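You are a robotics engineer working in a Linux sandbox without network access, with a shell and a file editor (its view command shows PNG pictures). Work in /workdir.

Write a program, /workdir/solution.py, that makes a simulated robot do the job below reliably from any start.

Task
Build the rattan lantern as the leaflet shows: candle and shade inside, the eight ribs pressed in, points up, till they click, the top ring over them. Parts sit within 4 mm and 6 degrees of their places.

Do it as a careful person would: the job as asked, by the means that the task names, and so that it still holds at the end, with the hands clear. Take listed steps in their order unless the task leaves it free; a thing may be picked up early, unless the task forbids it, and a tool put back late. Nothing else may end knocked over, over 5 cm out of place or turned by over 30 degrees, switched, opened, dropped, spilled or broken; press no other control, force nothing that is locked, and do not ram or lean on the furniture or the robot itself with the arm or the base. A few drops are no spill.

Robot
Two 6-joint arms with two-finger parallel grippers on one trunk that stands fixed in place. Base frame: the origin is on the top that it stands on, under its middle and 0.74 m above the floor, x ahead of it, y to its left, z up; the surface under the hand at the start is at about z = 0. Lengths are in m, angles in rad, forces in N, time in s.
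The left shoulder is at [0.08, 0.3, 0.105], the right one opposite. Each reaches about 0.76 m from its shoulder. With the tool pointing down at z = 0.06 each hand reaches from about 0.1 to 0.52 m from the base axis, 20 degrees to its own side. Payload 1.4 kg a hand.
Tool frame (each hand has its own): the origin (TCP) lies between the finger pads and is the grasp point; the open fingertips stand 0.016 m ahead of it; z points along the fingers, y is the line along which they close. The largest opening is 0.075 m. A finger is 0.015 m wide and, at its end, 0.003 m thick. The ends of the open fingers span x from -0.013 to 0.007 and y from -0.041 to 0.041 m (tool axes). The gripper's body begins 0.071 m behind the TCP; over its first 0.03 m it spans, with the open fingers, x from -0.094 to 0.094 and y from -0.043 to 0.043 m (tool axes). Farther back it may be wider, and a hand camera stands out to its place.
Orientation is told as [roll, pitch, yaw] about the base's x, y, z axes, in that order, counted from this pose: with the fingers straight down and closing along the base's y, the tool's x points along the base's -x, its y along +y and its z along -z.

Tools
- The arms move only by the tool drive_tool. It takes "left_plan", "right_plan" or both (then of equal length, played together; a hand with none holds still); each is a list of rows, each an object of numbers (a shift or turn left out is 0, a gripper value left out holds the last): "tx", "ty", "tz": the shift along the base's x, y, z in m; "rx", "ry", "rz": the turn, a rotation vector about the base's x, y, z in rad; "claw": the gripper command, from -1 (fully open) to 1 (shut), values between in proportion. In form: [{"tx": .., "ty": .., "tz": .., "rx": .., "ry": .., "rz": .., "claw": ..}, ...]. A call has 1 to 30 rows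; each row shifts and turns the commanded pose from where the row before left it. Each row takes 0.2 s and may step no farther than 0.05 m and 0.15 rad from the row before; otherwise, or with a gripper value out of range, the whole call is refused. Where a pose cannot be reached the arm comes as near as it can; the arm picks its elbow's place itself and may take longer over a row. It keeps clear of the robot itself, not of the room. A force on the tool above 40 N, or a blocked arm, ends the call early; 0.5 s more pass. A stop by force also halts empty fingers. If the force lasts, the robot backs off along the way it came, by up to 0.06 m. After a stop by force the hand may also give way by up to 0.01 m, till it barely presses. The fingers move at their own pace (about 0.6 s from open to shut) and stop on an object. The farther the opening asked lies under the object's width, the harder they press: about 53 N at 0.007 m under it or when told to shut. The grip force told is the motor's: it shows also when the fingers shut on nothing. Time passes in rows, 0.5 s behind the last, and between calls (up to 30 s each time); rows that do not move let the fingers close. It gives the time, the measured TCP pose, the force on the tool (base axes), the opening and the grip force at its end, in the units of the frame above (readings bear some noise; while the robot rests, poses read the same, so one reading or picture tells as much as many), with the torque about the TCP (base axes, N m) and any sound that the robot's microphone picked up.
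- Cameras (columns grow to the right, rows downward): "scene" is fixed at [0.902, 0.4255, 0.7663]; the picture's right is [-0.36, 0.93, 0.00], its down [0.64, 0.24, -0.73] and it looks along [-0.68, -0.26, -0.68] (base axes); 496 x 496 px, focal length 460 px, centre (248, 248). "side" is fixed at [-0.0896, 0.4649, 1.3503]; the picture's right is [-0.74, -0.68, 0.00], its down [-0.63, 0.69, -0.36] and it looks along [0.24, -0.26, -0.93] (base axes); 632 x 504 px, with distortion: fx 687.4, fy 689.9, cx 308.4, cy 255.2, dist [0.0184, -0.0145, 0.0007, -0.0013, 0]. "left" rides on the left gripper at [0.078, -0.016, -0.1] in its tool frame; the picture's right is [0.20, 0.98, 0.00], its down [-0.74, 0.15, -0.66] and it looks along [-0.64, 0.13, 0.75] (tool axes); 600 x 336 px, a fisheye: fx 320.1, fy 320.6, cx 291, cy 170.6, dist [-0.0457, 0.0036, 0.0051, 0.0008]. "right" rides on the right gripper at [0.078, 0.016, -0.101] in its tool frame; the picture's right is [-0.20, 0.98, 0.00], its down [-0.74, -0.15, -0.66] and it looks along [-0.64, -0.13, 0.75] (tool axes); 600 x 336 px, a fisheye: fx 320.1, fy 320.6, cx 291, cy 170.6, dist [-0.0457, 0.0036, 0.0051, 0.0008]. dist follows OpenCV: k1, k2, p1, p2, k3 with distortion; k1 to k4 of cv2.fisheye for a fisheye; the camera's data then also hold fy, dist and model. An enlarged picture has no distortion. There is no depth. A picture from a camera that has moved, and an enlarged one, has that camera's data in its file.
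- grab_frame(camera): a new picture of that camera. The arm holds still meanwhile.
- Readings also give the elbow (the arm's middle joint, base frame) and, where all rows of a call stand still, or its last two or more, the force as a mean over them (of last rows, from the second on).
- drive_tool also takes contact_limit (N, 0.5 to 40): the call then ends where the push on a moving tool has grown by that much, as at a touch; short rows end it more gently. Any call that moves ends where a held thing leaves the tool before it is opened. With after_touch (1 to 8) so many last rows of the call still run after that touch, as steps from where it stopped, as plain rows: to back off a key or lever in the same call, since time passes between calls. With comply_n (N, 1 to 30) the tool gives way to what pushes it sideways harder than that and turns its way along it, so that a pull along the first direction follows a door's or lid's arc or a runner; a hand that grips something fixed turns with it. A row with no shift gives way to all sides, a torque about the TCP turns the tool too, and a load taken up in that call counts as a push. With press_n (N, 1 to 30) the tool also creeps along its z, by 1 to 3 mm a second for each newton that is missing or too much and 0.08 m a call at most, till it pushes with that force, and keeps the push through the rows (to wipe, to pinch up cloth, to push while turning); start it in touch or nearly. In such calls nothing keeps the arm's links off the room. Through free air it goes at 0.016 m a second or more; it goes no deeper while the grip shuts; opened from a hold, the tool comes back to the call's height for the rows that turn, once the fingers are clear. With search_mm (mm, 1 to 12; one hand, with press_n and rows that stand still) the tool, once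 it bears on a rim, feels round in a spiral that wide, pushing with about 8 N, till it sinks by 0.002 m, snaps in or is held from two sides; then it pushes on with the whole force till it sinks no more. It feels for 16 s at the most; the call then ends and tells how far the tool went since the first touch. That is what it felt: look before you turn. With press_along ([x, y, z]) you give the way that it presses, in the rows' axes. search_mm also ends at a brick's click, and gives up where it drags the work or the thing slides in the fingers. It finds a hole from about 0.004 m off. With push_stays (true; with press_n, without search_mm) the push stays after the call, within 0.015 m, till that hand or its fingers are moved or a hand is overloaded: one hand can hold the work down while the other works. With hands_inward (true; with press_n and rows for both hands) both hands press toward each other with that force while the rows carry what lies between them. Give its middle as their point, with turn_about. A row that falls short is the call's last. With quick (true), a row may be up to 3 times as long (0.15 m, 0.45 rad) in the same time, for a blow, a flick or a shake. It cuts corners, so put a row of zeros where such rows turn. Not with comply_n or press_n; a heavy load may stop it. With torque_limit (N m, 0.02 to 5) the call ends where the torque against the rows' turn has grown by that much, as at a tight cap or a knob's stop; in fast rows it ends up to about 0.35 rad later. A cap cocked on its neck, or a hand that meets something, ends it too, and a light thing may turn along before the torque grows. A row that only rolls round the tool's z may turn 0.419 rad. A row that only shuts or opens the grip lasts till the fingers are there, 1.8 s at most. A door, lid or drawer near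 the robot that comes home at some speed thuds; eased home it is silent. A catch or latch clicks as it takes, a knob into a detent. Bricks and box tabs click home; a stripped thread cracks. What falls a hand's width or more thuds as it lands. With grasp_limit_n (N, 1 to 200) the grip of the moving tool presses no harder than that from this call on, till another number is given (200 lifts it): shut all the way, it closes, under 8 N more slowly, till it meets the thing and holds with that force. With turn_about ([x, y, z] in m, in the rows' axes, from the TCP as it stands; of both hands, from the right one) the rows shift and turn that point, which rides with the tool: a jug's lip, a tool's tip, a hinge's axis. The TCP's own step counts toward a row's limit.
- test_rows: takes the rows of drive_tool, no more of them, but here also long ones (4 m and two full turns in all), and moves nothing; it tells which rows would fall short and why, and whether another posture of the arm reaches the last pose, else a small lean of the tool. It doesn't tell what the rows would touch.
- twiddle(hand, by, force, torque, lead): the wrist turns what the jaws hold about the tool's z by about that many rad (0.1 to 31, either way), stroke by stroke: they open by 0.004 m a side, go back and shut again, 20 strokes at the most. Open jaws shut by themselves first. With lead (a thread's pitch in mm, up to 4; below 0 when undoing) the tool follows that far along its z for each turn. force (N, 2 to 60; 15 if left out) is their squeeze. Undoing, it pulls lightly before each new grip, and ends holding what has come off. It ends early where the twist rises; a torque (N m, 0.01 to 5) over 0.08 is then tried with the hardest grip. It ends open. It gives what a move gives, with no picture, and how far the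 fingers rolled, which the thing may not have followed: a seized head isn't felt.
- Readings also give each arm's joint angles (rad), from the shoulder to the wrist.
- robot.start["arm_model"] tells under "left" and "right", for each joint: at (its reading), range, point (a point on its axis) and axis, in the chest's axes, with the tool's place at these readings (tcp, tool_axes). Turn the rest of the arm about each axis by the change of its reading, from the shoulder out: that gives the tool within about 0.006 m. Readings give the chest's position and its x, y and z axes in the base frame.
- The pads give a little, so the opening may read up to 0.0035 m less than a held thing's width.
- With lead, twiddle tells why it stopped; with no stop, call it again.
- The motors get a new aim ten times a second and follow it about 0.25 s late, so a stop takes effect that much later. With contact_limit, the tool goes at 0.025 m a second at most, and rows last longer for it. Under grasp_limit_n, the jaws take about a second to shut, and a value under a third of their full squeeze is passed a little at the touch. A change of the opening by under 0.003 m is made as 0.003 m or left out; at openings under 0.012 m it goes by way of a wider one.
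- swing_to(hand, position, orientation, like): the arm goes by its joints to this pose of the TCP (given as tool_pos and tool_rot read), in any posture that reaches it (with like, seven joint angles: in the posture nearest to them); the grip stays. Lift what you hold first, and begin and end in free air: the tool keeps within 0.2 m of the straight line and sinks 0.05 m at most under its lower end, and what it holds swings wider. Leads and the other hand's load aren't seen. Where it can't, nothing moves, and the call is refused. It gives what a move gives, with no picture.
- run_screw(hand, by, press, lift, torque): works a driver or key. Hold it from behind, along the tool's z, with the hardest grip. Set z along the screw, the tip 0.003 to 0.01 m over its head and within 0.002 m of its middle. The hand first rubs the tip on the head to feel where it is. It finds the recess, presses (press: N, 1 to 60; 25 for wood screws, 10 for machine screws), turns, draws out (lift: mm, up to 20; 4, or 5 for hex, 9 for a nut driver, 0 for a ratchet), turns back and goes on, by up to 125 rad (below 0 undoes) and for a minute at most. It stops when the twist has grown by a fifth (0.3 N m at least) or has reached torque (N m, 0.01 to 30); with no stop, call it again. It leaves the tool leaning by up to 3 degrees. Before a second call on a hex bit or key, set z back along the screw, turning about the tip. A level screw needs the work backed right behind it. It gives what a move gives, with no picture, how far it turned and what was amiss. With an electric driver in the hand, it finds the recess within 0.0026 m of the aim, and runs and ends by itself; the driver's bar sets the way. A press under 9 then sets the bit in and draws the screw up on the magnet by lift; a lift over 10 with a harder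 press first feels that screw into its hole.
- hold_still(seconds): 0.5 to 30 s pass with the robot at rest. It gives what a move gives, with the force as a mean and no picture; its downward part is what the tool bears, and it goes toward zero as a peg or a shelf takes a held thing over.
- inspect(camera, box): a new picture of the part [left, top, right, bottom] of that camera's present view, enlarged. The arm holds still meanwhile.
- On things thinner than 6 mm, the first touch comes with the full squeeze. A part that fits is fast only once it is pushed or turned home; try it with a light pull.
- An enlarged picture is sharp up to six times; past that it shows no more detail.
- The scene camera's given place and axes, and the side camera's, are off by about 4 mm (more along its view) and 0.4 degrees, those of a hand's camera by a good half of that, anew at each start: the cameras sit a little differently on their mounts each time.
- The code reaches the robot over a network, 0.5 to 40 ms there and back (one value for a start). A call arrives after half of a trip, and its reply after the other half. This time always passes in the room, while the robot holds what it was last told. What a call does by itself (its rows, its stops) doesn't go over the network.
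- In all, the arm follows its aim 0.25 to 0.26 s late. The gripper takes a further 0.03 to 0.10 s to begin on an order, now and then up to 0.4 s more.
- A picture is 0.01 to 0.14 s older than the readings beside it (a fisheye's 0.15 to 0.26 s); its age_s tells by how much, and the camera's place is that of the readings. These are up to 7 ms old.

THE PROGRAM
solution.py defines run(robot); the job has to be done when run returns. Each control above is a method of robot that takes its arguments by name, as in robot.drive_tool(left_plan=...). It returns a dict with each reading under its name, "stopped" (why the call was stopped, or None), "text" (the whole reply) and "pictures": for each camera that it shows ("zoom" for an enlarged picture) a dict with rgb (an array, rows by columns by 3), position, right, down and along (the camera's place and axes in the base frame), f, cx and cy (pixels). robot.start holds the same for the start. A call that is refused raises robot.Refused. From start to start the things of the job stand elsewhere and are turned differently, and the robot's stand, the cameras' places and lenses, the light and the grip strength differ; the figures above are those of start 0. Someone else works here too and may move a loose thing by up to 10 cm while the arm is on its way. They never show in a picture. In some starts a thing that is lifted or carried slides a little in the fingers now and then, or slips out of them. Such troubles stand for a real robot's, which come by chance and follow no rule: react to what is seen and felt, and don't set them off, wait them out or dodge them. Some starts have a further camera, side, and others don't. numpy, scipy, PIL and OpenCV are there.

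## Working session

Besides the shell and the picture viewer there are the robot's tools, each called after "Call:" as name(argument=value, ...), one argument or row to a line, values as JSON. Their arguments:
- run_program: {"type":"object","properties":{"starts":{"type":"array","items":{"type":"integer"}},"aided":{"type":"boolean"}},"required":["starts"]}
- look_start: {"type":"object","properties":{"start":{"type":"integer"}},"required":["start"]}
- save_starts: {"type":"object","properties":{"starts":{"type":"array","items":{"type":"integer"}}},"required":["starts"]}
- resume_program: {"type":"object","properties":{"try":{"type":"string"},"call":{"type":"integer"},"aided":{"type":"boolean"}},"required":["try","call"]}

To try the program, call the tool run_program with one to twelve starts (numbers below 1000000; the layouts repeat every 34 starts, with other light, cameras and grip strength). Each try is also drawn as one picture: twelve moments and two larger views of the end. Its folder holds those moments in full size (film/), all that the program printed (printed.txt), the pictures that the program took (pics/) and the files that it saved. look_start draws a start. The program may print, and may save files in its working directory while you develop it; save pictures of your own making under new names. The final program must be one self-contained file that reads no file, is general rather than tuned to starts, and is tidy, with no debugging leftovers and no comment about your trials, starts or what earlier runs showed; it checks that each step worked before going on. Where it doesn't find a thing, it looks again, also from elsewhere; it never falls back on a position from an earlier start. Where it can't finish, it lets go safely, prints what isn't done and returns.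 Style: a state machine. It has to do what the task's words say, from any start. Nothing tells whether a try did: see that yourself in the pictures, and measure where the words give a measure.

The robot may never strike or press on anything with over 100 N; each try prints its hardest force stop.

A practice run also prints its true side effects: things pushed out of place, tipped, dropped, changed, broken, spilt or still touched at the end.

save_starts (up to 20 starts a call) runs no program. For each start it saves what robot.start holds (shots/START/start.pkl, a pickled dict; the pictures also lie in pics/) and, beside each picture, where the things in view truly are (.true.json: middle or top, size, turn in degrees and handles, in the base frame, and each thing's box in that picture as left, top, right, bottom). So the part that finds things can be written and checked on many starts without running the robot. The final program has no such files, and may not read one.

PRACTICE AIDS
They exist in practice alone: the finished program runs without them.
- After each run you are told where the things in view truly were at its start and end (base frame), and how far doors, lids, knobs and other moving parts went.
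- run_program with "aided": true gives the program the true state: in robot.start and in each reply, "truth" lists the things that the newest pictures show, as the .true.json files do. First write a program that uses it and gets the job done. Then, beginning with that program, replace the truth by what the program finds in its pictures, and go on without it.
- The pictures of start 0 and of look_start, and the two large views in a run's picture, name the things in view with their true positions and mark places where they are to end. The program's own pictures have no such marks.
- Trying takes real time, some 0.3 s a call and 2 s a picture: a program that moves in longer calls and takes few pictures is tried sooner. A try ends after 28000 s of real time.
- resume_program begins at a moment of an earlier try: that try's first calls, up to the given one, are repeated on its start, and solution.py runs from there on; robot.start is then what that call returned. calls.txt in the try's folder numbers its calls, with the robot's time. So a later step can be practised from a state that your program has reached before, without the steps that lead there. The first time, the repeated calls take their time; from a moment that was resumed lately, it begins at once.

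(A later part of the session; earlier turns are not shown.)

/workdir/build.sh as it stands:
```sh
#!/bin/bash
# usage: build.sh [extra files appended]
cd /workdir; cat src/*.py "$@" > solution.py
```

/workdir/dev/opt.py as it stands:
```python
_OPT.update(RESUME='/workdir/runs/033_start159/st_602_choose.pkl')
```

Call:
run_program(
  starts=[1001,1012,1023,1034,1045,1056,1067,1078,1089,1100,1111,1122],
)

```text
start 1001: the program ran to its end; ended at 939 s after 569 calls; force stops 0; side effects: none; picture: runs/037_start1001/film.png
truly, at the start (base frame, m): battery candle middle [0.16, 0.252, 0.038], turned 25.0 degrees; woven shade middle [0.222, 0.476, 0.062], turned -24.0 degrees; top ring middle [0.395, 0.345, 0.017], turned -90.0 degrees; cane rib middle [0.285, -0.04, 0.084], turned -90.0 degrees; cane rib middle [0.285, -0.095, 0.084], turned -90.0 degrees; cane rib middle [0.285, -0.15, 0.084], turned -90.0 degrees; cane rib middle [0.285, -0.205, 0.084], turned -90.0 degrees; cane rib middle [0.37, -0.04, 0.084], turned -90.0 degrees; cane rib middle [0.37, -0.095, 0.084], turned -90.0 degrees; cane rib middle [0.37, -0.15, 0.084], turned -90.0 degrees; cane rib middle [0.37, -0.205, 0.084], turned -90.0 degrees; lantern base middle [0.32, 0.15, 0.024], turned -90.0 degrees; lantern work board middle [0.34, 0.15, 0.018], turned -90.0 degrees; leaflet middle [0.607, 0.093, 0.133], turned -88.0 degrees; teal work t-shirt middle [0.466, 0.698, 0.046], its own corners (two of the hem, then the upper outer ends) [[0.509, 0.797, 0.002], [0.49, 0.765, 0.002], [0.426, 0.795, 0.031], [0.44, 0.794, 0.004]], the middle of its top edge [0.445, 0.64, 0.079], 12% lying open
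truly, at the end (base frame, m): battery candle middle [0.322, 0.151, 0.069], turned -26.0 degrees; woven shade middle [0.323, 0.151, 0.084], turned -135.0 degrees; top ring middle [0.321, 0.15, 0.144], turned -90.0 degrees; cane rib middle [0.281, 0.11, 0.092], turned -74.0 degrees; cane rib middle [0.361, 0.11, 0.092], turned -50.0 degrees; cane rib middle [0.264, 0.151, 0.092], turned -30.0 degrees; cane rib middle [0.321, 0.094, 0.092], turned -78.0 degrees; cane rib middle [0.378, 0.151, 0.092], turned -35.0 degrees; cane rib middle [0.28, 0.191, 0.092], turned -21.0 degrees; cane rib middle [0.361, 0.191, 0.092], turned -72.0 degrees; cane rib middle [0.321, 0.208, 0.092], turned -16.0 degrees; lantern base middle [0.321, 0.151, 0.024], turned -90.0 degrees; lantern work board middle [0.34, 0.15, 0.018], turned -90.0 degrees; teal work t-shirt middle [0.466, 0.698, 0.046], its own corners (two of the hem, then the upper outer ends) [[0.509, 0.797, 0.002], [0.49, 0.765, 0.002], [0.426, 0.795, 0.031], [0.44, 0.794, 0.004]], the middle of its top edge [0.445, 0.64, 0.079], 12% lying open
grasp: the left arm stopped: stopped in row 5 (left hand): the held thing left the tool; the commanded pose is now the measured one
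carry: the right arm stopped: stopped in row 6 (right hand): the held thing left the tool; the commanded pose is now the measured one
The rib is laid down, to be taken anew.
grasp: the left arm stopped: stopped in row 9 (left hand): the held thing left the tool; the commanded pose is now the measured one
All parts are in their places; 8 of 8 ribs were heard to click.

start 1012: the program ran to its end; ended at 804 s after 507 calls; force stops 0; side effects: none; picture: runs/037_start1012/film.png
truly, at the start (base frame, m): battery candle middle [0.201, 0.37, 0.047], turned -73.0 degrees; woven shade middle [0.201, 0.554, 0.062], turned -142.0 degrees; top ring middle [0.335, 0.319, 0.017], turned -179.0 degrees; cane rib middle [0.235, -0.04, 0.084], turned -90.0 degrees; cane rib middle [0.235, -0.095, 0.084], turned -90.0 degrees; cane rib middle [0.235, -0.15, 0.084], turned -90.0 degrees; cane rib middle [0.235, -0.205, 0.084], turned -90.0 degrees; cane rib middle [0.32, -0.04, 0.084], turned -90.0 degrees; cane rib middle [0.32, -0.095, 0.084], turned -90.0 degrees; cane rib middle [0.32, -0.15, 0.084], turned -90.0 degrees; cane rib middle [0.32, -0.205, 0.084], turned -90.0 degrees; lantern base middle [0.27, 0.15, 0.024], turned -90.0 degrees; lantern work board middle [0.29, 0.15, 0.018], turned -90.0 degrees; leaflet middle [0.587, 0.127, 0.133], turned -90.0 degrees; teal work t-shirt middle [0.416, 0.698, 0.046], its own corners (two of the hem, then the upper outer ends) [[0.459, 0.797, 0.002], [0.44, 0.765, 0.002], [0.376, 0.795, 0.031], [0.39, 0.794, 0.004]], the middle of its top edge [0.395, 0.64, 0.079], 12% lying open
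truly, at the end (base frame, m): battery candle middle [0.271, 0.149, 0.069], turned -174.0 degrees; woven shade middle [0.272, 0.149, 0.084], turned 133.0 degrees; top ring middle [0.271, 0.148, 0.144], turned 135.0 degrees; cane rib middle [0.327, 0.149, 0.092], turned -31.0 degrees; cane rib middle [0.27, 0.092, 0.092], turned -100.0 degrees; cane rib middle [0.23, 0.19, 0.092], turned -10.0 degrees; cane rib middle [0.311, 0.109, 0.092], turned -57.0 degrees; cane rib middle [0.27, 0.206, 0.092], turned -32.0 degrees; cane rib middle [0.213, 0.149, 0.092], turned 61.0 degrees; cane rib middle [0.23, 0.109, 0.092], turned -71.0 degrees; cane rib middle [0.311, 0.19, 0.092], turned -61.0 degrees; lantern base middle [0.27, 0.149, 0.024], turned -90.0 degrees; teal work t-shirt middle [0.416, 0.698, 0.046], its own corners (two of the hem, then the upper outer ends) [[0.459, 0.797, 0.002], [0.44, 0.765, 0.002], [0.376, 0.795, 0.031], [0.39, 0.794, 0.004]], the middle of its top edge [0.395, 0.64, 0.079], 12% lying open; lantern work board middle [0.29, 0.15, 0.018], turned -90.0 degrees
carry: the right arm stopped: stopped in row 7 (right hand): the held thing left the tool; the commanded pose is now the measured one
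All parts are in their places; 8 of 8 ribs were heard to click.

start 1023: the program ran to its end; ended at 803 s after 516 calls; force stops 0; side effects: none; picture: runs/037_start1023/film.png
truly, at the start (base frame, m): battery candle middle [0.262, 0.383, 0.047], turned 55.0 degrees; woven shade middle [0.28, 0.586, 0.058], turned 90.0 degrees; top ring middle [0.395, 0.345, 0.017], turned -90.0 degrees; cane rib middle [0.285, -0.04, 0.084], turned -90.0 degrees; cane rib middle [0.285, -0.095, 0.084], turned -90.0 degrees; cane rib middle [0.285, -0.15, 0.084], turned -90.0 degrees; cane rib middle [0.285, -0.205, 0.084], turned -90.0 degrees; cane rib middle [0.37, -0.04, 0.084], turned -90.0 degrees; cane rib middle [0.37, -0.095, 0.084], turned -90.0 degrees; cane rib middle [0.37, -0.15, 0.084], turned -90.0 degrees; cane rib middle [0.37, -0.205, 0.084], turned -90.0 degrees; lantern base middle [0.32, 0.15, 0.024], turned -90.0 degrees; lantern work board middle [0.34, 0.15, 0.018], turned -90.0 degrees; leaflet middle [0.599, 0.068, 0.133], turned -90.0 degrees; teal work t-shirt middle [0.466, 0.698, 0.046], its own corners (two of the hem, then the upper outer ends) [[0.509, 0.797, 0.002], [0.49, 0.765, 0.002], [0.426, 0.795, 0.031], [0.44, 0.794, 0.004]], the middle of its top edge [0.445, 0.64, 0.079], 12% lying open; small brown carton front bottom flap middle [0.141, 0.35, -0.219], turned to 0.0 degrees (shut 90.0, open 0.0)
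truly, at the end (base frame, m): battery candle middle [0.322, 0.15, 0.069], turned -25.0 degrees; woven shade middle [0.322, 0.149, 0.084], turned 2.0 degrees; top ring middle [0.321, 0.151, 0.144], turned -135.0 degrees; cane rib middle [0.281, 0.19, 0.092], turned -81.0 degrees; cane rib middle [0.362, 0.11, 0.092], turned -71.0 degrees; cane rib middle [0.264, 0.15, 0.092], turned -42.0 degrees; cane rib middle [0.321, 0.093, 0.092], turned -67.0 degrees; cane rib middle [0.378, 0.15, 0.092], turned -35.0 degrees; cane rib middle [0.361, 0.19, 0.092], turned -71.0 degrees; cane rib middle [0.321, 0.207, 0.092], turned -9.0 degrees; cane rib middle [0.281, 0.109, 0.092], turned -88.0 degrees; lantern base middle [0.321, 0.15, 0.024], turned -90.0 degrees; lantern work board middle [0.34, 0.15, 0.018], turned -90.0 degrees; teal work t-shirt middle [0.466, 0.698, 0.046], its own corners (two of the hem, then the upper outer ends) [[0.509, 0.797, 0.002], [0.49, 0.765, 0.002], [0.426, 0.795, 0.031], [0.44, 0.794, 0.004]], the middle of its top edge [0.445, 0.64, 0.079], 12% lying open
truly, parts that move: small brown carton front bottom flap turns from 90 (shut) to 0 (open) degrees: 0 at the start, 0 to 0 on the way, 0 at the end
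approach: the rib's place is unsure
All parts are in their places; 8 of 8 ribs were heard to click.

start 1034: the program ran to its end; ended at 770 s after 543 calls; force stops 0; side effects: none; picture: runs/037_start1034/film.png
truly, at the start (base frame, m): battery candle middle [0.272, 0.273, 0.047], turned 35.0 degrees; woven shade middle [0.261, 0.514, 0.062], turned -21.0 degrees; top ring middle [0.395, 0.345, 0.017], turned -90.0 degrees; cane rib middle [0.285, -0.04, 0.084], turned -90.0 degrees; cane rib middle [0.285, -0.095, 0.084], turned -90.0 degrees; cane rib middle [0.285, -0.15, 0.084], turned -90.0 degrees; cane rib middle [0.285, -0.205, 0.084], turned -90.0 degrees; cane rib middle [0.37, -0.04, 0.084], turned -90.0 degrees; cane rib middle [0.37, -0.095, 0.084], turned -90.0 degrees; cane rib middle [0.37, -0.15, 0.084], turned -90.0 degrees; cane rib middle [0.37, -0.205, 0.084], turned -90.0 degrees; lantern base middle [0.32, 0.15, 0.024], turned -90.0 degrees; lantern work board middle [0.34, 0.15, 0.018], turned -90.0 degrees; leaflet middle [0.616, 0.12, 0.133], turned -95.0 degrees; teal work t-shirt middle [0.466, 0.698, 0.046], its own corners (two of the hem, then the upper outer ends) [[0.509, 0.797, 0.002], [0.49, 0.765, 0.002], [0.426, 0.795, 0.031], [0.44, 0.794, 0.004]], the middle of its top edge [0.445, 0.64, 0.079], 12% lying open
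truly, at the end (base frame, m): battery candle middle [0.322, 0.15, 0.069], turned -16.0 degrees; woven shade middle [0.322, 0.15, 0.084], turned -101.0 degrees; top ring middle [0.322, 0.149, 0.144], turned -135.0 degrees; cane rib middle [0.362, 0.109, 0.092], turned -73.0 degrees; cane rib middle [0.264, 0.149, 0.092], turned -31.0 degrees; cane rib middle [0.321, 0.093, 0.092], turned -101.0 degrees; cane rib middle [0.281, 0.109, 0.092], turned -41.0 degrees; cane rib middle [0.378, 0.15, 0.092], turned -38.0 degrees; cane rib middle [0.281, 0.19, 0.092], turned -21.0 degrees; cane rib middle [0.362, 0.19, 0.092], turned -73.0 degrees; cane rib middle [0.321, 0.207, 0.092], turned -11.0 degrees; lantern base middle [0.321, 0.15, 0.024], turned -90.0 degrees; lantern work board middle [0.34, 0.15, 0.018], turned -90.0 degrees; teal work t-shirt middle [0.466, 0.698, 0.046], its own corners (two of the hem, then the upper outer ends) [[0.509, 0.797, 0.002], [0.49, 0.765, 0.002], [0.426, 0.795, 0.031], [0.44, 0.794, 0.004]], the middle of its top edge [0.445, 0.64, 0.079], 12% lying open
All parts are in their places; 8 of 8 ribs were heard to click.

start 1045: the program ran to its end; ended at 990 s after 596 calls; force stops 0; side effects: none; picture: runs/037_start1045/film.png
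truly, at the start (base frame, m): battery candle middle [0.262, 0.354, 0.047], turned -105.0 degrees; woven shade middle [0.267, 0.548, 0.062], turned -75.0 degrees; top ring middle [0.394, 0.316, 0.017], turned -96.0 degrees; cane rib middle [0.285, -0.04, 0.084], turned -90.0 degrees; cane rib middle [0.285, -0.095, 0.084], turned -90.0 degrees; cane rib middle [0.285, -0.15, 0.084], turned -90.0 degrees; cane rib middle [0.285, -0.205, 0.084], turned -90.0 degrees; cane rib middle [0.37, -0.04, 0.084], turned -90.0 degrees; cane rib middle [0.37, -0.095, 0.084], turned -90.0 degrees; cane rib middle [0.37, -0.15, 0.084], turned -90.0 degrees; cane rib middle [0.37, -0.205, 0.084], turned -90.0 degrees; lantern base middle [0.32, 0.15, 0.024], turned -90.0 degrees; lantern work board middle [0.34, 0.15, 0.018], turned -90.0 degrees; leaflet middle [0.614, 0.092, 0.133], turned -85.0 degrees; teal work t-shirt middle [0.466, 0.698, 0.046], its own corners (two of the hem, then the upper outer ends) [[0.509, 0.797, 0.002], [0.49, 0.765, 0.002], [0.426, 0.795, 0.031], [0.44, 0.794, 0.004]], the middle of its top edge [0.445, 0.64, 0.079], 12% lying open
truly, at the end (base frame, m): battery candle middle [0.322, 0.149, 0.069], turned -174.0 degrees; woven shade middle [0.323, 0.15, 0.084], turned -110.0 degrees; top ring middle [0.321, 0.149, 0.144], turned -88.0 degrees; cane rib middle [0.378, 0.151, 0.092], turned -30.0 degrees; cane rib middle [0.362, 0.11, 0.092], turned -69.0 degrees; cane rib middle [0.282, 0.107, 0.092], turned -1.0 degrees; cane rib middle [0.323, 0.092, 0.092], turned -64.0 degrees; cane rib middle [0.264, 0.147, 0.092], turned -36.0 degrees; cane rib middle [0.279, 0.188, 0.092], turned -29.0 degrees; cane rib middle [0.359, 0.191, 0.092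], turned -54.0 degrees; cane rib middle [0.319, 0.206, 0.092], turned -10.0 degrees; lantern base middle [0.321, 0.149, 0.024], turned -88.0 degrees; lantern work board middle [0.341, 0.15, 0.018], turned -90.0 degrees; teal work t-shirt middle [0.466, 0.698, 0.046], its own corners (two of the hem, then the upper outer ends) [[0.509, 0.797, 0.002], [0.49, 0.765, 0.002], [0.426, 0.795, 0.031], [0.44, 0.794, 0.004]], the middle of its top edge [0.445, 0.64, 0.079], 12% lying open
grasp: the left arm stopped: stopped in row 8 (left hand): the held thing left the tool; the commanded pose is now the measured one
carry: the left arm stopped: stopped in row 8 (left hand): the held thing left the tool; the commanded pose is now the measured one
The rib is laid down, to be taken anew.
grasp: the left arm stopped: stopped in row 6 (left hand): the held thing left the tool; the commanded pose is now the measured one
All parts are in their places; 8 of 8 ribs were heard to click.

start 1056: the program ran to its end; ended at 821 s after 513 calls; force stops 0; side effects: none; picture: runs/037_start1056/film.png
truly, at the start (base frame, m): battery candle middle [0.202, 0.429, 0.047], turned 134.0 degrees; woven shade middle [0.31, 0.485, 0.062], turned -90.0 degrees; top ring middle [0.395, 0.345, 0.017], turned -90.0 degrees; cane rib middle [0.285, -0.04, 0.084], turned -90.0 degrees; cane rib middle [0.285, -0.095, 0.084], turned -90.0 degrees; cane rib middle [0.285, -0.15, 0.084], turned -90.0 degrees; cane rib middle [0.285, -0.205, 0.084], turned -90.0 degrees; cane rib middle [0.37, -0.04, 0.084], turned -90.0 degrees; cane rib middle [0.37, -0.095, 0.084], turned -90.0 degrees; cane rib middle [0.37, -0.15, 0.084], turned -90.0 degrees; cane rib middle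 [0.37, -0.205, 0.084], turned -90.0 degrees; lantern base middle [0.32, 0.15, 0.024], turned -90.0 degrees; lantern work board middle [0.34, 0.15, 0.018], turned -90.0 degrees; leaflet middle [0.631, 0.22, 0.133], turned -91.0 degrees; teal work t-shirt middle [0.466, 0.698, 0.046], its own corners (two of the hem, then the upper outer ends) [[0.509, 0.797, 0.002], [0.49, 0.765, 0.002], [0.426, 0.795, 0.031], [0.44, 0.794, 0.004]], the middle of its top edge [0.445, 0.64, 0.079], 12% lying open
truly, at the end (base frame, m): battery candle middle [0.321, 0.151, 0.069], turned 34.0 degrees; woven shade middle [0.322, 0.151, 0.084], turned -154.0 degrees; top ring middle [0.32, 0.152, 0.144], turned -135.0 degrees; cane rib middle [0.378, 0.15, 0.092], turned -31.0 degrees; cane rib middle [0.36, 0.11, 0.092], turned -71.0 degrees; cane rib middle [0.264, 0.151, 0.092], turned -31.0 degrees; cane rib middle [0.32, 0.094, 0.092], turned 1.0 degrees; cane rib middle [0.28, 0.111, 0.092], turned -79.0 degrees; cane rib middle [0.281, 0.191, 0.092], turned -21.0 degrees; cane rib middle [0.361, 0.191, 0.092], turned -71.0 degrees; cane rib middle [0.321, 0.208, 0.092], turned -20.0 degrees; lantern base middle [0.321, 0.151, 0.024], turned -90.0 degrees; lantern work board middle [0.34, 0.15, 0.018], turned -90.0 degrees; teal work t-shirt middle [0.466, 0.698, 0.046], its own corners (two of the hem, then the upper outer ends) [[0.509, 0.797, 0.002], [0.49, 0.765, 0.002], [0.426, 0.795, 0.031], [0.44, 0.794, 0.004]], the middle of its top edge [0.445, 0.64, 0.079], 12% lying open
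All parts are in their places; 8 of 8 ribs were heard to click.

start 1067: the program ran to its end; ended at 798 s after 520 calls; force stops 0; side effects: none; picture: runs/037_start1067/film.png
truly, at the start (base frame, m): battery candle middle [0.266, 0.292, 0.047], turned 61.0 degrees; woven shade middle [0.253, 0.538, 0.062], turned 14.0 degrees; top ring middle [0.395, 0.345, 0.017], turned -90.0 degrees; cane rib middle [0.285, -0.04, 0.084], turned -90.0 degrees; cane rib middle [0.285, -0.095, 0.084], turned -90.0 degrees; cane rib middle [0.285, -0.15, 0.084], turned -90.0 degrees; cane rib middle [0.285, -0.205, 0.084], turned -90.0 degrees; cane rib middle [0.37, -0.04, 0.084], turned -90.0 degrees; cane rib middle [0.37, -0.095, 0.084], turned -90.0 degrees; cane rib middle [0.37, -0.15, 0.084], turned -90.0 degrees; cane rib middle [0.37, -0.205, 0.084], turned -90.0 degrees; lantern base middle [0.32, 0.15, 0.024], turned -90.0 degrees; lantern work board middle [0.34, 0.15, 0.018], turned -90.0 degrees; leaflet middle [0.614, 0.178, 0.133], turned -91.0 degrees; teal work t-shirt middle [0.466, 0.698, 0.046], its own corners (two of the hem, then the upper outer ends) [[0.509, 0.797, 0.002], [0.49, 0.765, 0.002], [0.426, 0.795, 0.031], [0.44, 0.794, 0.004]], the middle of its top edge [0.445, 0.64, 0.079], 12% lying open
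truly, at the end (base frame, m): battery candle middle [0.323, 0.15, 0.069], turned 11.0 degrees; woven shade middle [0.323, 0.15, 0.084], turned -63.0 degrees; top ring middle [0.322, 0.15, 0.144], turned -135.0 degrees; cane rib middle [0.282, 0.19, 0.092], turned -71.0 degrees; cane rib middle [0.362, 0.11, 0.092], turned -70.0 degrees; cane rib middle [0.265, 0.15, 0.092], turned -29.0 degrees; cane rib middle [0.322, 0.093, 0.092], turned 0.0 degrees; cane rib middle [0.379, 0.15, 0.092], turned -38.0 degrees; cane rib middle [0.282, 0.11, 0.092], turned -69.0 degrees; cane rib middle [0.362, 0.19, 0.092], turned -56.0 degrees; cane rib middle [0.322, 0.207, 0.092], turned -16.0 degrees; lantern base middle [0.322, 0.15, 0.024], turned -90.0 degrees; lantern work board middle [0.34, 0.15, 0.018], turned -90.0 degrees; teal work t-shirt middle [0.466, 0.698, 0.046], its own corners (two of the hem, then the upper outer ends) [[0.509, 0.797, 0.002], [0.49, 0.765, 0.002], [0.426, 0.795, 0.031], [0.44, 0.794, 0.004]], the middle of its top edge [0.445, 0.64, 0.079], 12% lying open
All parts are in their places; 8 of 8 ribs were heard to click.

start 1078: the program ran to its end; ended at 746 s after 504 calls; force stops 0; side effects: none; picture: runs/037_start1078/film.png
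truly, at the start (base frame, m): battery candle middle [0.242, 0.373, 0.047], turned -61.0 degrees; woven shade middle [0.303, 0.509, 0.062], turned 8.0 degrees; top ring middle [0.395, 0.345, 0.017], turned -90.0 degrees; cane rib middle [0.285, -0.04, 0.084], turned -90.0 degrees; cane rib middle [0.285, -0.095, 0.084], turned -90.0 degrees; cane rib middle [0.285, -0.15, 0.084], turned -90.0 degrees; cane rib middle [0.285, -0.205, 0.084], turned -90.0 degrees; cane rib middle [0.37, -0.04, 0.084], turned -90.0 degrees; cane rib middle [0.37, -0.095, 0.084], turned -90.0 degrees; cane rib middle [0.37, -0.15, 0.084], turned -90.0 degrees; cane rib middle [0.37, -0.205, 0.084], turned -90.0 degrees; lantern base middle [0.32, 0.15, 0.024], turned -90.0 degrees; leaflet middle [0.611, 0.203, 0.133], turned -87.0 degrees; lantern work board middle [0.34, 0.15, 0.018], turned -90.0 degrees; teal work t-shirt middle [0.466, 0.698, 0.046], its own corners (two of the hem, then the upper outer ends) [[0.509, 0.797, 0.002], [0.49, 0.765, 0.002], [0.426, 0.795, 0.031], [0.44, 0.794, 0.004]], the middle of its top edge [0.445, 0.64, 0.079], 12% lying open
truly, at the end (base frame, m): battery candle middle [0.292, 0.17, 0.073], turned -135.0 degrees; woven shade middle [0.293, 0.17, 0.088], turned -51.0 degrees; top ring middle [0.393, 0.346, 0.017], turned -90.0 degrees; cane rib middle [0.25, 0.205, 0.099], turned -71.0 degrees; cane rib middle [0.365, 0.108, 0.084], turned -71.0 degrees; cane rib middle [0.284, -0.149, 0.084], turned -90.0 degrees; cane rib middle [0.284, -0.204, 0.084], turned -90.0 degrees; cane rib middle [0.351, 0.175, 0.093], turned -31.0 degrees; cane rib middle [0.369, -0.094, 0.084], turned -90.0 degrees; cane rib middle [0.33, 0.213, 0.094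], turned -65.0 degrees; cane rib middle [0.288, 0.226, 0.097], turned -14.0 degrees; lantern base middle [0.289, 0.169, 0.028], turned -84.0 degrees; lantern work board middle [0.339, 0.151, 0.018], turned -90.0 degrees; teal work t-shirt middle [0.466, 0.698, 0.046], its own corners (two of the hem, then the upper outer ends) [[0.509, 0.797, 0.002], [0.49, 0.765, 0.002], [0.426, 0.795, 0.031], [0.44, 0.794, 0.004]], the middle of its top edge [0.445, 0.64, 0.079], 12% lying open
press: the left arm stopped: out of reach
carry: row 1 steps farther than a row can; nothing moved
carry: the left arm did not arrive
align: the rib in the hand is not made out
align: the rib in the hand is not made out
align: the rib in the hand is not made out
align: the rib in the hand is not made out
align: the rib in the hand is not made out
align: the rib in the hand is not made out
align: the rib in the hand is not made out
align: the rib in the hand is not made out
align: the rib in the hand is not made out
align: the rib in the hand is not made out
align: the rib in the hand is not made out
align: the rib in the hand is not made out
Not done: rib, rib, rib, rib, ring

start 1089: the program ran to its end; ended at 772 s after 495 calls; force stops 0; side effects: none; picture: runs/037_start1089/film.png
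truly, at the start (base frame, m): battery candle middle [0.138, 0.184, 0.022], turned -89.0 degrees; woven shade middle [0.244, 0.495, 0.062], turned 10.0 degrees; top ring middle [0.395, 0.345, 0.017], turned -90.0 degrees; cane rib middle [0.285, -0.04, 0.084], turned -90.0 degrees; cane rib middle [0.285, -0.095, 0.084], turned -90.0 degrees; cane rib middle [0.285, -0.15, 0.084], turned -90.0 degrees; cane rib middle [0.285, -0.205, 0.084], turned -90.0 degrees; cane rib middle [0.37, -0.04, 0.084], turned -90.0 degrees; cane rib middle [0.37, -0.095, 0.084], turned -90.0 degrees; cane rib middle [0.37, -0.15, 0.084], turned -90.0 degrees; cane rib middle [0.37, -0.205, 0.084], turned -90.0 degrees; lantern base middle [0.32, 0.15, 0.024], turned -90.0 degrees; lantern work board middle [0.34, 0.15, 0.018], turned -90.0 degrees; leaflet middle [0.595, 0.138, 0.133], turned -90.0 degrees; teal work t-shirt middle [0.466, 0.698, 0.046], its own corners (two of the hem, then the upper outer ends) [[0.509, 0.797, 0.002], [0.49, 0.765, 0.002], [0.426, 0.795, 0.031], [0.44, 0.794, 0.004]], the middle of its top edge [0.445, 0.64, 0.079], 12% lying open
truly, at the end (base frame, m): battery candle middle [0.323, 0.151, 0.069], turned 113.0 degrees; woven shade middle [0.323, 0.15, 0.084], turned -78.0 degrees; top ring middle [0.323, 0.15, 0.144], turned -135.0 degrees; cane rib middle [0.362, 0.109, 0.092], turned -71.0 degrees; cane rib middle [0.265, 0.151, 0.092], turned -31.0 degrees; cane rib middle [0.321, 0.093, 0.092], turned -100.0 degrees; cane rib middle [0.281, 0.11, 0.092], turned -41.0 degrees; cane rib middle [0.379, 0.15, 0.092], turned -38.0 degrees; cane rib middle [0.363, 0.19, 0.092], turned -72.0 degrees; cane rib middle [0.322, 0.207, 0.092],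 turned -19.0 degrees; cane rib middle [0.282, 0.191, 0.092], turned -9.0 degrees; lantern base middle [0.322, 0.15, 0.024], turned -91.0 degrees; lantern work board middle [0.34, 0.15, 0.018], turned -90.0 degrees; teal work t-shirt middle [0.466, 0.698, 0.046], its own corners (two of the hem, then the upper outer ends) [[0.509, 0.797, 0.002], [0.49, 0.765, 0.002], [0.426, 0.795, 0.031], [0.44, 0.794, 0.004]], the middle of its top edge [0.445, 0.64, 0.079], 12% lying open
The candle is laid down, to be taken anew.
All parts are in their places; 8 of 8 ribs were heard to click.

start 1100: the program ran to its end; ended at 3277 s after 1466 calls; force stops 0; side effects: ln rib3 on the floor; picture: runs/037_start1100/film.png
truly, at the start (base frame, m): battery candle middle [0.159, -0.01, 0.038], turned 82.0 degrees; woven shade middle [0.21, 0.191, 0.062], turned -20.0 degrees; top ring middle [0.365, 0.117, 0.017], turned -97.0 degrees; cane rib middle [0.285, -0.34, 0.084], turned -90.0 degrees; cane rib middle [0.285, -0.395, 0.084], turned -90.0 degrees; cane rib middle [0.285, -0.45, 0.084], turned -90.0 degrees; cane rib middle [0.285, -0.505, 0.084], turned -90.0 degrees; cane rib middle [0.37, -0.34, 0.084], turned -90.0 degrees; cane rib middle [0.37, -0.395, 0.084], turned -90.0 degrees; cane rib middle [0.37, -0.45, 0.084], turned -90.0 degrees; cane rib middle [0.37, -0.505, 0.084], turned -90.0 degrees; teal work t-shirt middle [0.466, 0.398, 0.046], its own corners (two of the hem, then the upper outer ends) [[0.509, 0.497, 0.002], [0.49, 0.465, 0.002], [0.426, 0.495, 0.031], [0.44, 0.494, 0.004]], the middle of its top edge [0.445, 0.34, 0.079], 12% lying open; lantern work board middle [0.34, -0.15, 0.018], turned -90.0 degrees; lantern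 base middle [0.32, -0.15, 0.024], turned -90.0 degrees
truly, at the end (base frame, m): battery candle middle [0.321, -0.151, 0.069], turned 94.0 degrees; woven shade middle [0.321, -0.151, 0.084], turned -46.0 degrees; top ring middle [0.365, 0.117, 0.017], turned -97.0 degrees; cane rib middle [0.321, -0.208, 0.092], turned -96.0 degrees; cane rib middle [0.32, -0.094, 0.092], turned 27.0 degrees; cane rib middle [0.263, -0.151, 0.092], turned -39.0 degrees; cane rib middle [0.361, -0.19, 0.092], turned -110.0 degrees; cane rib middle [0.377, -0.15, 0.092], turned -79.0 degrees; cane rib middle [0.28, -0.111, 0.092], turned 30.0 degrees; cane rib middle [0.36, -0.11, 0.092], turned -30.0 degrees; teal work t-shirt middle [0.466, 0.398, 0.046], its own corners (two of the hem, then the upper outer ends) [[0.509, 0.497, 0.002], [0.49, 0.465, 0.002], [0.426, 0.495, 0.031], [0.44, 0.494, 0.004]], the middle of its top edge [0.445, 0.34, 0.079], 12% lying open; lantern work board middle [0.34, -0.15, 0.018], turned -90.0 degrees; lantern base middle [0.32, -0.151, 0.024], turned -89.0 degrees
carry: the right arm stopped: stopped in row 6 (right hand): the held thing left the tool; the commanded pose is now the measured one
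survey: no loose rib is in sight
choose: no arm can take the rib as it seems to lie
survey: no loose rib is in sight
survey: no loose rib is in sight
choose: no arm can take the rib as it seems to lie
approach: the rib lies the other way round
choose: no arm can take the rib as it seems to lie
survey: no loose rib is in sight
survey: no loose rib is in sight
choose: no arm can take the rib as it seems to lie
survey: no loose rib is in sight
survey: no loose rib is in sight
Not done: rib, ring

start 1111: the program ran to its end; ended at 829 s after 569 calls; force stops 0; side effects: none; picture: runs/037_start1111/film.png
truly, at the start (base frame, m): battery candle middle [0.241, 0.353, 0.047], turned 81.0 degrees; woven shade middle [0.306, 0.514, 0.062], turned -141.0 degrees; top ring middle [0.395, 0.345, 0.017], turned -90.0 degrees; cane rib middle [0.285, -0.04, 0.084], turned -90.0 degrees; cane rib middle [0.285, -0.095, 0.084], turned -90.0 degrees; cane rib middle [0.285, -0.15, 0.084], turned -90.0 degrees; cane rib middle [0.285, -0.205, 0.084], turned -90.0 degrees; cane rib middle [0.37, -0.04, 0.084], turned -90.0 degrees; cane rib middle [0.37, -0.095, 0.084], turned -90.0 degrees; cane rib middle [0.37, -0.15, 0.084], turned -90.0 degrees; cane rib middle [0.37, -0.205, 0.084], turned -90.0 degrees; lantern base middle [0.32, 0.15, 0.024], turned -90.0 degrees; lantern work board middle [0.34, 0.15, 0.018], turned -90.0 degrees; leaflet middle [0.616, 0.114, 0.133], turned -88.0 degrees; teal work t-shirt middle [0.466, 0.698, 0.046], its own corners (two of the hem, then the upper outer ends) [[0.509, 0.797, 0.002], [0.49, 0.765, 0.002], [0.426, 0.795, 0.031], [0.44, 0.794, 0.004]], the middle of its top edge [0.445, 0.64, 0.079],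 12% lying open
truly, at the end (base frame, m): battery candle middle [0.322, 0.151, 0.069], turned 0.0 degrees; woven shade middle [0.322, 0.15, 0.084], turned 154.0 degrees; top ring middle [0.322, 0.15, 0.144], turned -135.0 degrees; cane rib middle [0.321, 0.207, 0.092], turned -51.0 degrees; cane rib middle [0.281, 0.11, 0.092], turned -73.0 degrees; cane rib middle [0.362, 0.11, 0.092], turned -73.0 degrees; cane rib middle [0.264, 0.15, 0.092], turned -25.0 degrees; cane rib middle [0.378, 0.15, 0.092], turned -35.0 degrees; cane rib middle [0.281, 0.19, 0.092], turned -22.0 degrees; cane rib middle [0.362, 0.191, 0.092], turned -60.0 degrees; cane rib middle [0.321, 0.093, 0.092], turned -20.0 degrees; lantern base middle [0.321, 0.15, 0.024], turned -90.0 degrees; lantern work board middle [0.34, 0.15, 0.018], turned -90.0 degrees; teal work t-shirt middle [0.466, 0.698, 0.046], its own corners (two of the hem, then the upper outer ends) [[0.509, 0.797, 0.002], [0.49, 0.765, 0.002], [0.426, 0.795, 0.031], [0.44, 0.794, 0.004]], the middle of its top edge [0.445, 0.64, 0.079], 12% lying open
choose: no arm can take the rib as it seems to lie
All parts are in their places; 8 of 8 ribs were heard to click.

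start 1122: the program ran to its end; ended at 815 s after 525 calls; force stops 0; side effects: none; picture: runs/037_start1122/film.png
truly, at the start (base frame, m): battery candle middle [0.251, 0.382, 0.047], turned -117.0 degrees; woven shade middle [0.229, 0.511, 0.062], turned 80.0 degrees; top ring middle [0.395, 0.345, 0.017], turned -90.0 degrees; cane rib middle [0.285, -0.04, 0.084], turned -90.0 degrees; cane rib middle [0.285, -0.095, 0.084], turned -90.0 degrees; cane rib middle [0.285, -0.15, 0.084], turned -90.0 degrees; cane rib middle [0.285, -0.205, 0.084], turned -90.0 degrees; cane rib middle [0.37, -0.04, 0.084], turned -90.0 degrees; cane rib middle [0.37, -0.095, 0.084], turned -90.0 degrees; cane rib middle [0.37, -0.15, 0.084], turned -90.0 degrees; cane rib middle [0.37, -0.205, 0.084], turned -90.0 degrees; lantern base middle [0.32, 0.15, 0.024], turned -90.0 degrees; lantern work board middle [0.34, 0.15, 0.018], turned -90.0 degrees; leaflet middle [0.626, 0.228, 0.133], turned -88.0 degrees; teal work t-shirt middle [0.466, 0.698, 0.046], its own corners (two of the hem, then the upper outer ends) [[0.509, 0.797, 0.002], [0.49, 0.765, 0.002], [0.426, 0.795, 0.031], [0.44, 0.794, 0.004]], the middle of its top edge [0.445, 0.64, 0.079], 12% lying open
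truly, at the end (base frame, m): battery candle middle [0.321, 0.149, 0.069], turned 164.0 degrees; woven shade middle [0.322, 0.15, 0.084], turned -4.0 degrees; top ring middle [0.321, 0.15, 0.144], turned -134.0 degrees; cane rib middle [0.377, 0.15, 0.092], turned -30.0 degrees; cane rib middle [0.361, 0.11, 0.092], turned -72.0 degrees; cane rib middle [0.263, 0.148, 0.092], turned -32.0 degrees; cane rib middle [0.321, 0.092, 0.092], turned -62.0 degrees; cane rib middle [0.281, 0.108, 0.092], turned -76.0 degrees; cane rib middle [0.36, 0.19, 0.092], turned -70.0 degrees; cane rib middle [0.319, 0.206, 0.092], turned -16.0 degrees; cane rib middle [0.279, 0.189, 0.092], turned -8.0 degrees; lantern base middle [0.32, 0.149, 0.024], turned -89.0 degrees; lantern work board middle [0.34, 0.15, 0.018], turned -90.0 degrees; teal work t-shirt middle [0.466, 0.698, 0.046], its own corners (two of the hem, then the upper outer ends) [[0.509, 0.797, 0.002], [0.49, 0.765, 0.002], [0.426, 0.795, 0.031], [0.44, 0.794, 0.004]], the middle of its top edge [0.445, 0.64, 0.079], 12% lying open
grasp: the left arm stopped: stopped in row 6 (left hand): the held thing left the tool; the commanded pose is now the measured one
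All parts are in their places; 8 of 8 ribs were heard to click.
```

View /workdir/runs/037_start1078/film.png

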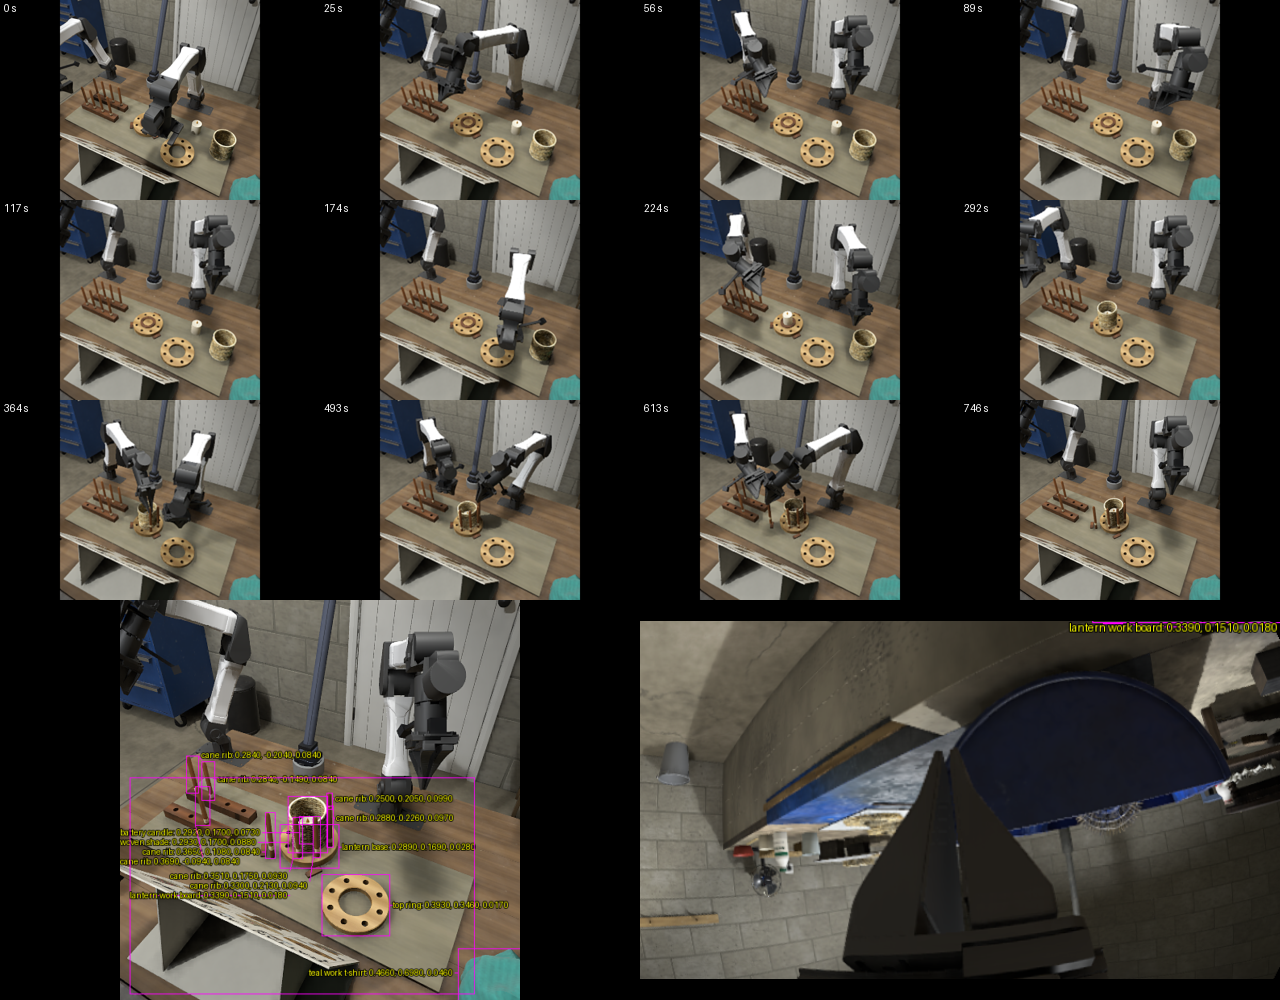

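```bash
cd /workdir; ls runs/037_start1078 | head; ls runs/037_start1078/pics | wc -l; awk 'NR>255 && NR<345' runs/037_start1078/calls.txt | awk '{printf "%s %s %s | ", $1,$2,substr($4,1,5)}'; echo; head -5 runs/037_start1078/calls.txt; ls runs/037_start1078/pics | sed -n '200,215p'
```

```text
calls.txt
film
film.png
pics
printed.txt
solution.py
496
256 415.1 inspe | 257 417.3 drive | 258 417.4 inspe | 259 417.7 inspe | 260 419.2 drive | 261 419.2 inspe | 262 419.5 inspe | 263 421.1 drive | 264 421.1 inspe | 265 421.4 inspe | 266 422.9 drive | 267 422.9 inspe | 268 423.2 inspe | 269 424.6 drive | 270 425.7 drive | 271 426.6 drive | 272 427.6 drive | 273 428.5 drive | 274 429.4 drive | 275 431.0 drive | 276 432.3 drive | 277 433.9 drive | 278 439.4 drive | 279 442.7 drive | 280 443.7 drive | 281 443.7 inspe | 282 448.3 drive | 283 449.2 drive | 284 449.2 inspe | 285 451.0 drive | 286 451.0 inspe | 287 452.7 drive | 288 452.8 inspe | 289 454.1 drive | 290 456.2 drive | 291 461.1 drive | 292 466.8 drive | 293 466.8 inspe | 294 467.1 inspe | 295 467.3 inspe | 296 467.4 inspe | 297 469.9 drive | 298 469.9 inspe | 299 470.2 inspe | 300 470.4 inspe | 301 470.6 inspe | 302 472.0 drive | 303 473.1 drive | 304 474.4 drive | 305 474.5 inspe | 306 474.8 inspe | 307 475.0 inspe | 308 475.1 inspe | 309 477.0 drive | 310 477.0 inspe | 311 477.3 inspe | 312 477.5 inspe | 313 477.6 inspe | 314 479.1 drive | 315 480.2 drive | 316 481.6 drive | 317 481.6 inspe | 318 481.9 inspe | 319 482.1 inspe | 320 482.2 inspe | 321 483.9 drive | 322 484.0 inspe | 323 484.3 inspe | 324 484.5 inspe | 325 484.6 inspe | 326 485.8 drive | 327 486.9 drive | 328 488.3 drive | 329 488.3 inspe | 330 488.6 inspe | 331 488.8 inspe | 332 488.9 inspe | 333 490.8 drive | 334 490.8 inspe | 335 491.1 inspe | 336 491.3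 inspe | 337 493.0 drive | 338 493.0 inspe | 339 493.3 inspe | 340 493.5 inspe | 341 495.1 drive | 342 496.0 drive | 343 497.1 drive | 344 498.4 drive | 
1 1.8 s drive_tool
2 3.5 s drive_tool
3 5.6 s drive_tool
4 6.8 s drive_tool
5 9.1 s drive_tool
208_zoom.png
221_zoom.json
221_zoom.png
224_zoom.json
224_zoom.png
227_zoom.json
227_zoom.png
229_zoom.json
229_zoom.png
234_zoom.json
234_zoom.png
235_zoom.json
235_zoom.png
236_zoom.json
236_zoom.png
238_zoom.json
```

```bash
cd /workdir && echo "_OPT.update(VIEWS=True)" > dev/opt.py && ./build.sh dev/hook.py
```

```text
(no output)
```

View /workdir/runs/037_start1100/film.png

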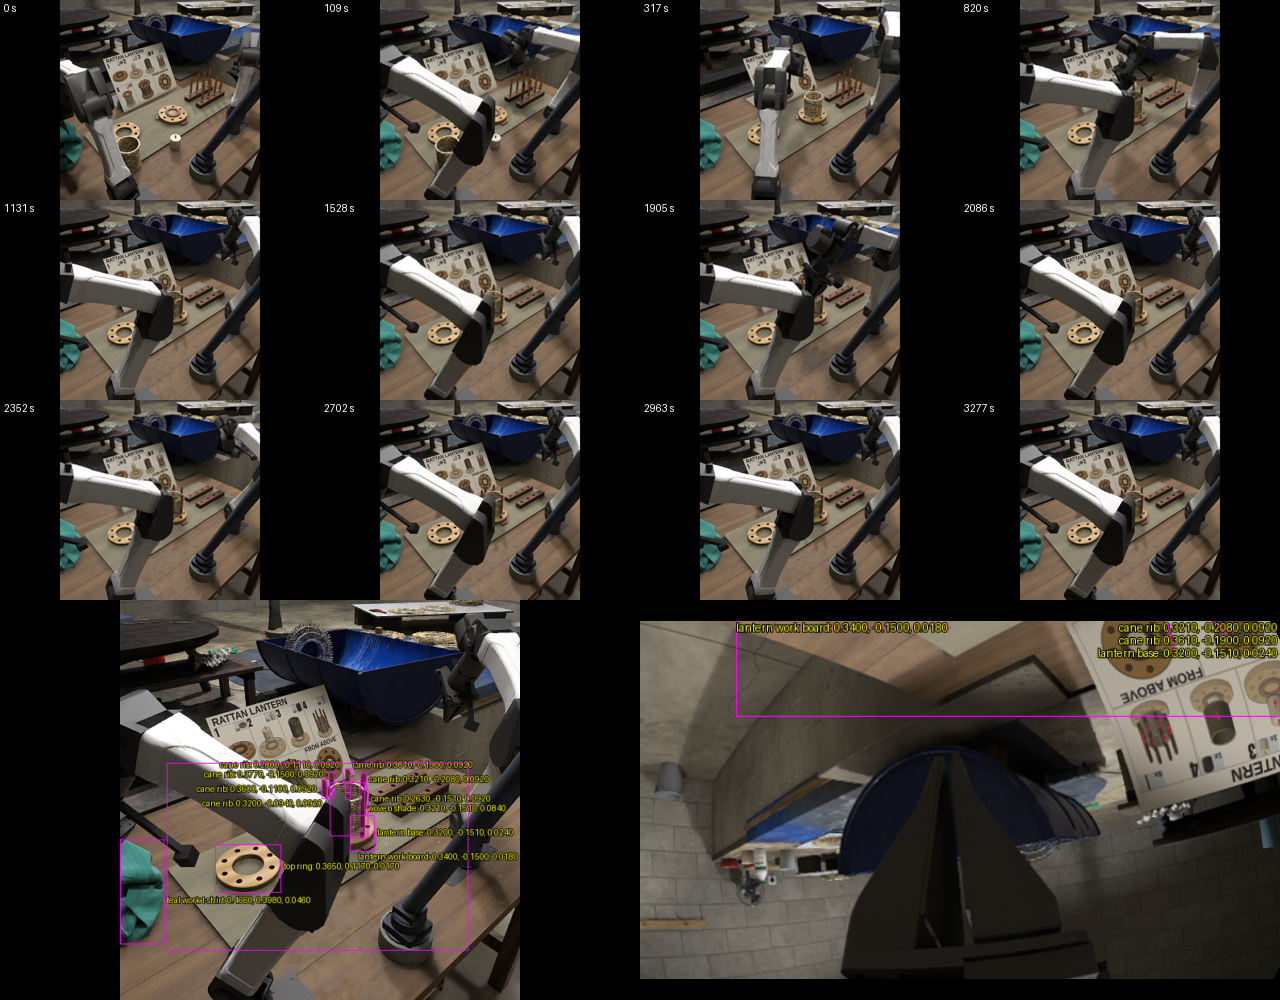

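Call:
run_program(
  starts=[1078,1111],
)

```text
start 1078: the program ran to its end; ended at 765 s after 513 calls; force stops 0; side effects: none; picture: runs/038_start1078/film.png
truly, at the start (base frame, m): battery candle middle [0.242, 0.373, 0.047], turned -61.0 degrees; woven shade middle [0.303, 0.509, 0.062], turned 8.0 degrees; top ring middle [0.395, 0.345, 0.017], turned -90.0 degrees; cane rib middle [0.285, -0.04, 0.084], turned -90.0 degrees; cane rib middle [0.285, -0.095, 0.084], turned -90.0 degrees; cane rib middle [0.285, -0.15, 0.084], turned -90.0 degrees; cane rib middle [0.285, -0.205, 0.084], turned -90.0 degrees; cane rib middle [0.37, -0.04, 0.084], turned -90.0 degrees; cane rib middle [0.37, -0.095, 0.084], turned -90.0 degrees; cane rib middle [0.37, -0.15, 0.084], turned -90.0 degrees; cane rib middle [0.37, -0.205, 0.084], turned -90.0 degrees; lantern base middle [0.32, 0.15, 0.024], turned -90.0 degrees; leaflet middle [0.611, 0.203, 0.133], turned -87.0 degrees; lantern work board middle [0.34, 0.15, 0.018], turned -90.0 degrees; teal work t-shirt middle [0.466, 0.698, 0.046], its own corners (two of the hem, then the upper outer ends) [[0.509, 0.797, 0.002], [0.49, 0.765, 0.002], [0.426, 0.795, 0.031], [0.44, 0.794, 0.004]], the middle of its top edge [0.445, 0.64, 0.079], 12% lying open
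truly, at the end (base frame, m): battery candle middle [0.321, 0.149, 0.069], turned -139.0 degrees; woven shade middle [0.322, 0.149, 0.084], turned -55.0 degrees; top ring middle [0.32, 0.149, 0.144], turned -134.0 degrees; cane rib middle [0.279, 0.188, 0.092], turned -70.0 degrees; cane rib middle [0.361, 0.11, 0.092], turned -70.0 degrees; cane rib middle [0.321, 0.092, 0.092], turned -101.0 degrees; cane rib middle [0.281, 0.108, 0.092], turned -40.0 degrees; cane rib middle [0.377, 0.15, 0.092], turned -37.0 degrees; cane rib middle [0.263, 0.148, 0.092], turned -37.0 degrees; cane rib middle [0.359, 0.19, 0.092], turned -70.0 degrees; cane rib middle [0.319, 0.206, 0.092], turned -19.0 degrees; lantern base middle [0.32, 0.149, 0.024], turned -89.0 degrees; lantern work board middle [0.34, 0.15, 0.018], turned -90.0 degrees; teal work t-shirt middle [0.466, 0.698, 0.046], its own corners (two of the hem, then the upper outer ends) [[0.509, 0.797, 0.002], [0.49, 0.765, 0.002], [0.426, 0.795, 0.031], [0.44, 0.794, 0.004]], the middle of its top edge [0.445, 0.64, 0.079], 12% lying open
All parts are in their places; 8 of 8 ribs were heard to click.
561 s, 513 calls

start 1111: the program ran to its end; ended at 1185 s after 743 calls; force stops 0; side effects: none; picture: runs/038_start1111/film.png
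truly, at the start (base frame, m): battery candle middle [0.241, 0.353, 0.047], turned 81.0 degrees; woven shade middle [0.306, 0.514, 0.062], turned -141.0 degrees; top ring middle [0.395, 0.345, 0.017], turned -90.0 degrees; cane rib middle [0.285, -0.04, 0.084], turned -90.0 degrees; cane rib middle [0.285, -0.095, 0.084], turned -90.0 degrees; cane rib middle [0.285, -0.15, 0.084], turned -90.0 degrees; cane rib middle [0.285, -0.205, 0.084], turned -90.0 degrees; cane rib middle [0.37, -0.04, 0.084], turned -90.0 degrees; cane rib middle [0.37, -0.095, 0.084], turned -90.0 degrees; cane rib middle [0.37, -0.15, 0.084], turned -90.0 degrees; cane rib middle [0.37, -0.205, 0.084], turned -90.0 degrees; lantern base middle [0.32, 0.15, 0.024], turned -90.0 degrees; lantern work board middle [0.34, 0.15, 0.018], turned -90.0 degrees; leaflet middle [0.616, 0.114, 0.133], turned -88.0 degrees; teal work t-shirt middle [0.466, 0.698, 0.046], its own corners (two of the hem, then the upper outer ends) [[0.509, 0.797, 0.002], [0.49, 0.765, 0.002], [0.426, 0.795, 0.031], [0.44, 0.794, 0.004]], the middle of its top edge [0.445, 0.64, 0.079], 12% lying open
truly, at the end (base frame, m): battery candle middle [0.308, 0.146, 0.069], turned -2.0 degrees; woven shade middle [0.309, 0.145, 0.084], turned 146.0 degrees; top ring middle [0.307, 0.146, 0.144], turned -138.0 degrees; cane rib middle [0.364, 0.143, 0.092], turned -33.0 degrees; cane rib middle [0.345, 0.103, 0.092], turned -73.0 degrees; cane rib middle [0.25, 0.149, 0.092], turned -35.0 degrees; cane rib middle [0.304, 0.089, 0.092], turned -71.0 degrees; cane rib middle [0.268, 0.188, 0.092], turned -87.0 degrees; cane rib middle [0.264, 0.108, 0.092], turned -96.0 degrees; cane rib middle [0.349, 0.184, 0.093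], turned -81.0 degrees; cane rib middle [0.31, 0.203, 0.092], turned -21.0 degrees; lantern base middle [0.307, 0.146, 0.024], turned -93.0 degrees; lantern work board middle [0.325, 0.145, 0.018], turned -92.0 degrees; teal work t-shirt middle [0.466, 0.698, 0.046], its own corners (two of the hem, then the upper outer ends) [[0.509, 0.797, 0.002], [0.49, 0.765, 0.002], [0.426, 0.795, 0.031], [0.44, 0.794, 0.004]], the middle of its top edge [0.445, 0.64, 0.079], 12% lying open
approach: the right arm did not arrive
recover: the right arm did not arrive
approach: the rib is not where it was seen
align: the rib in the hand is not made out
insert: the rib in the hand is not made out
insert: the rib in the hand is not made out
The rib is laid down, to be taken anew.
check: the ring is not seen in its place
All parts are in their places; 7 of 8 ribs were heard to click.
979 s, 743 calls
```

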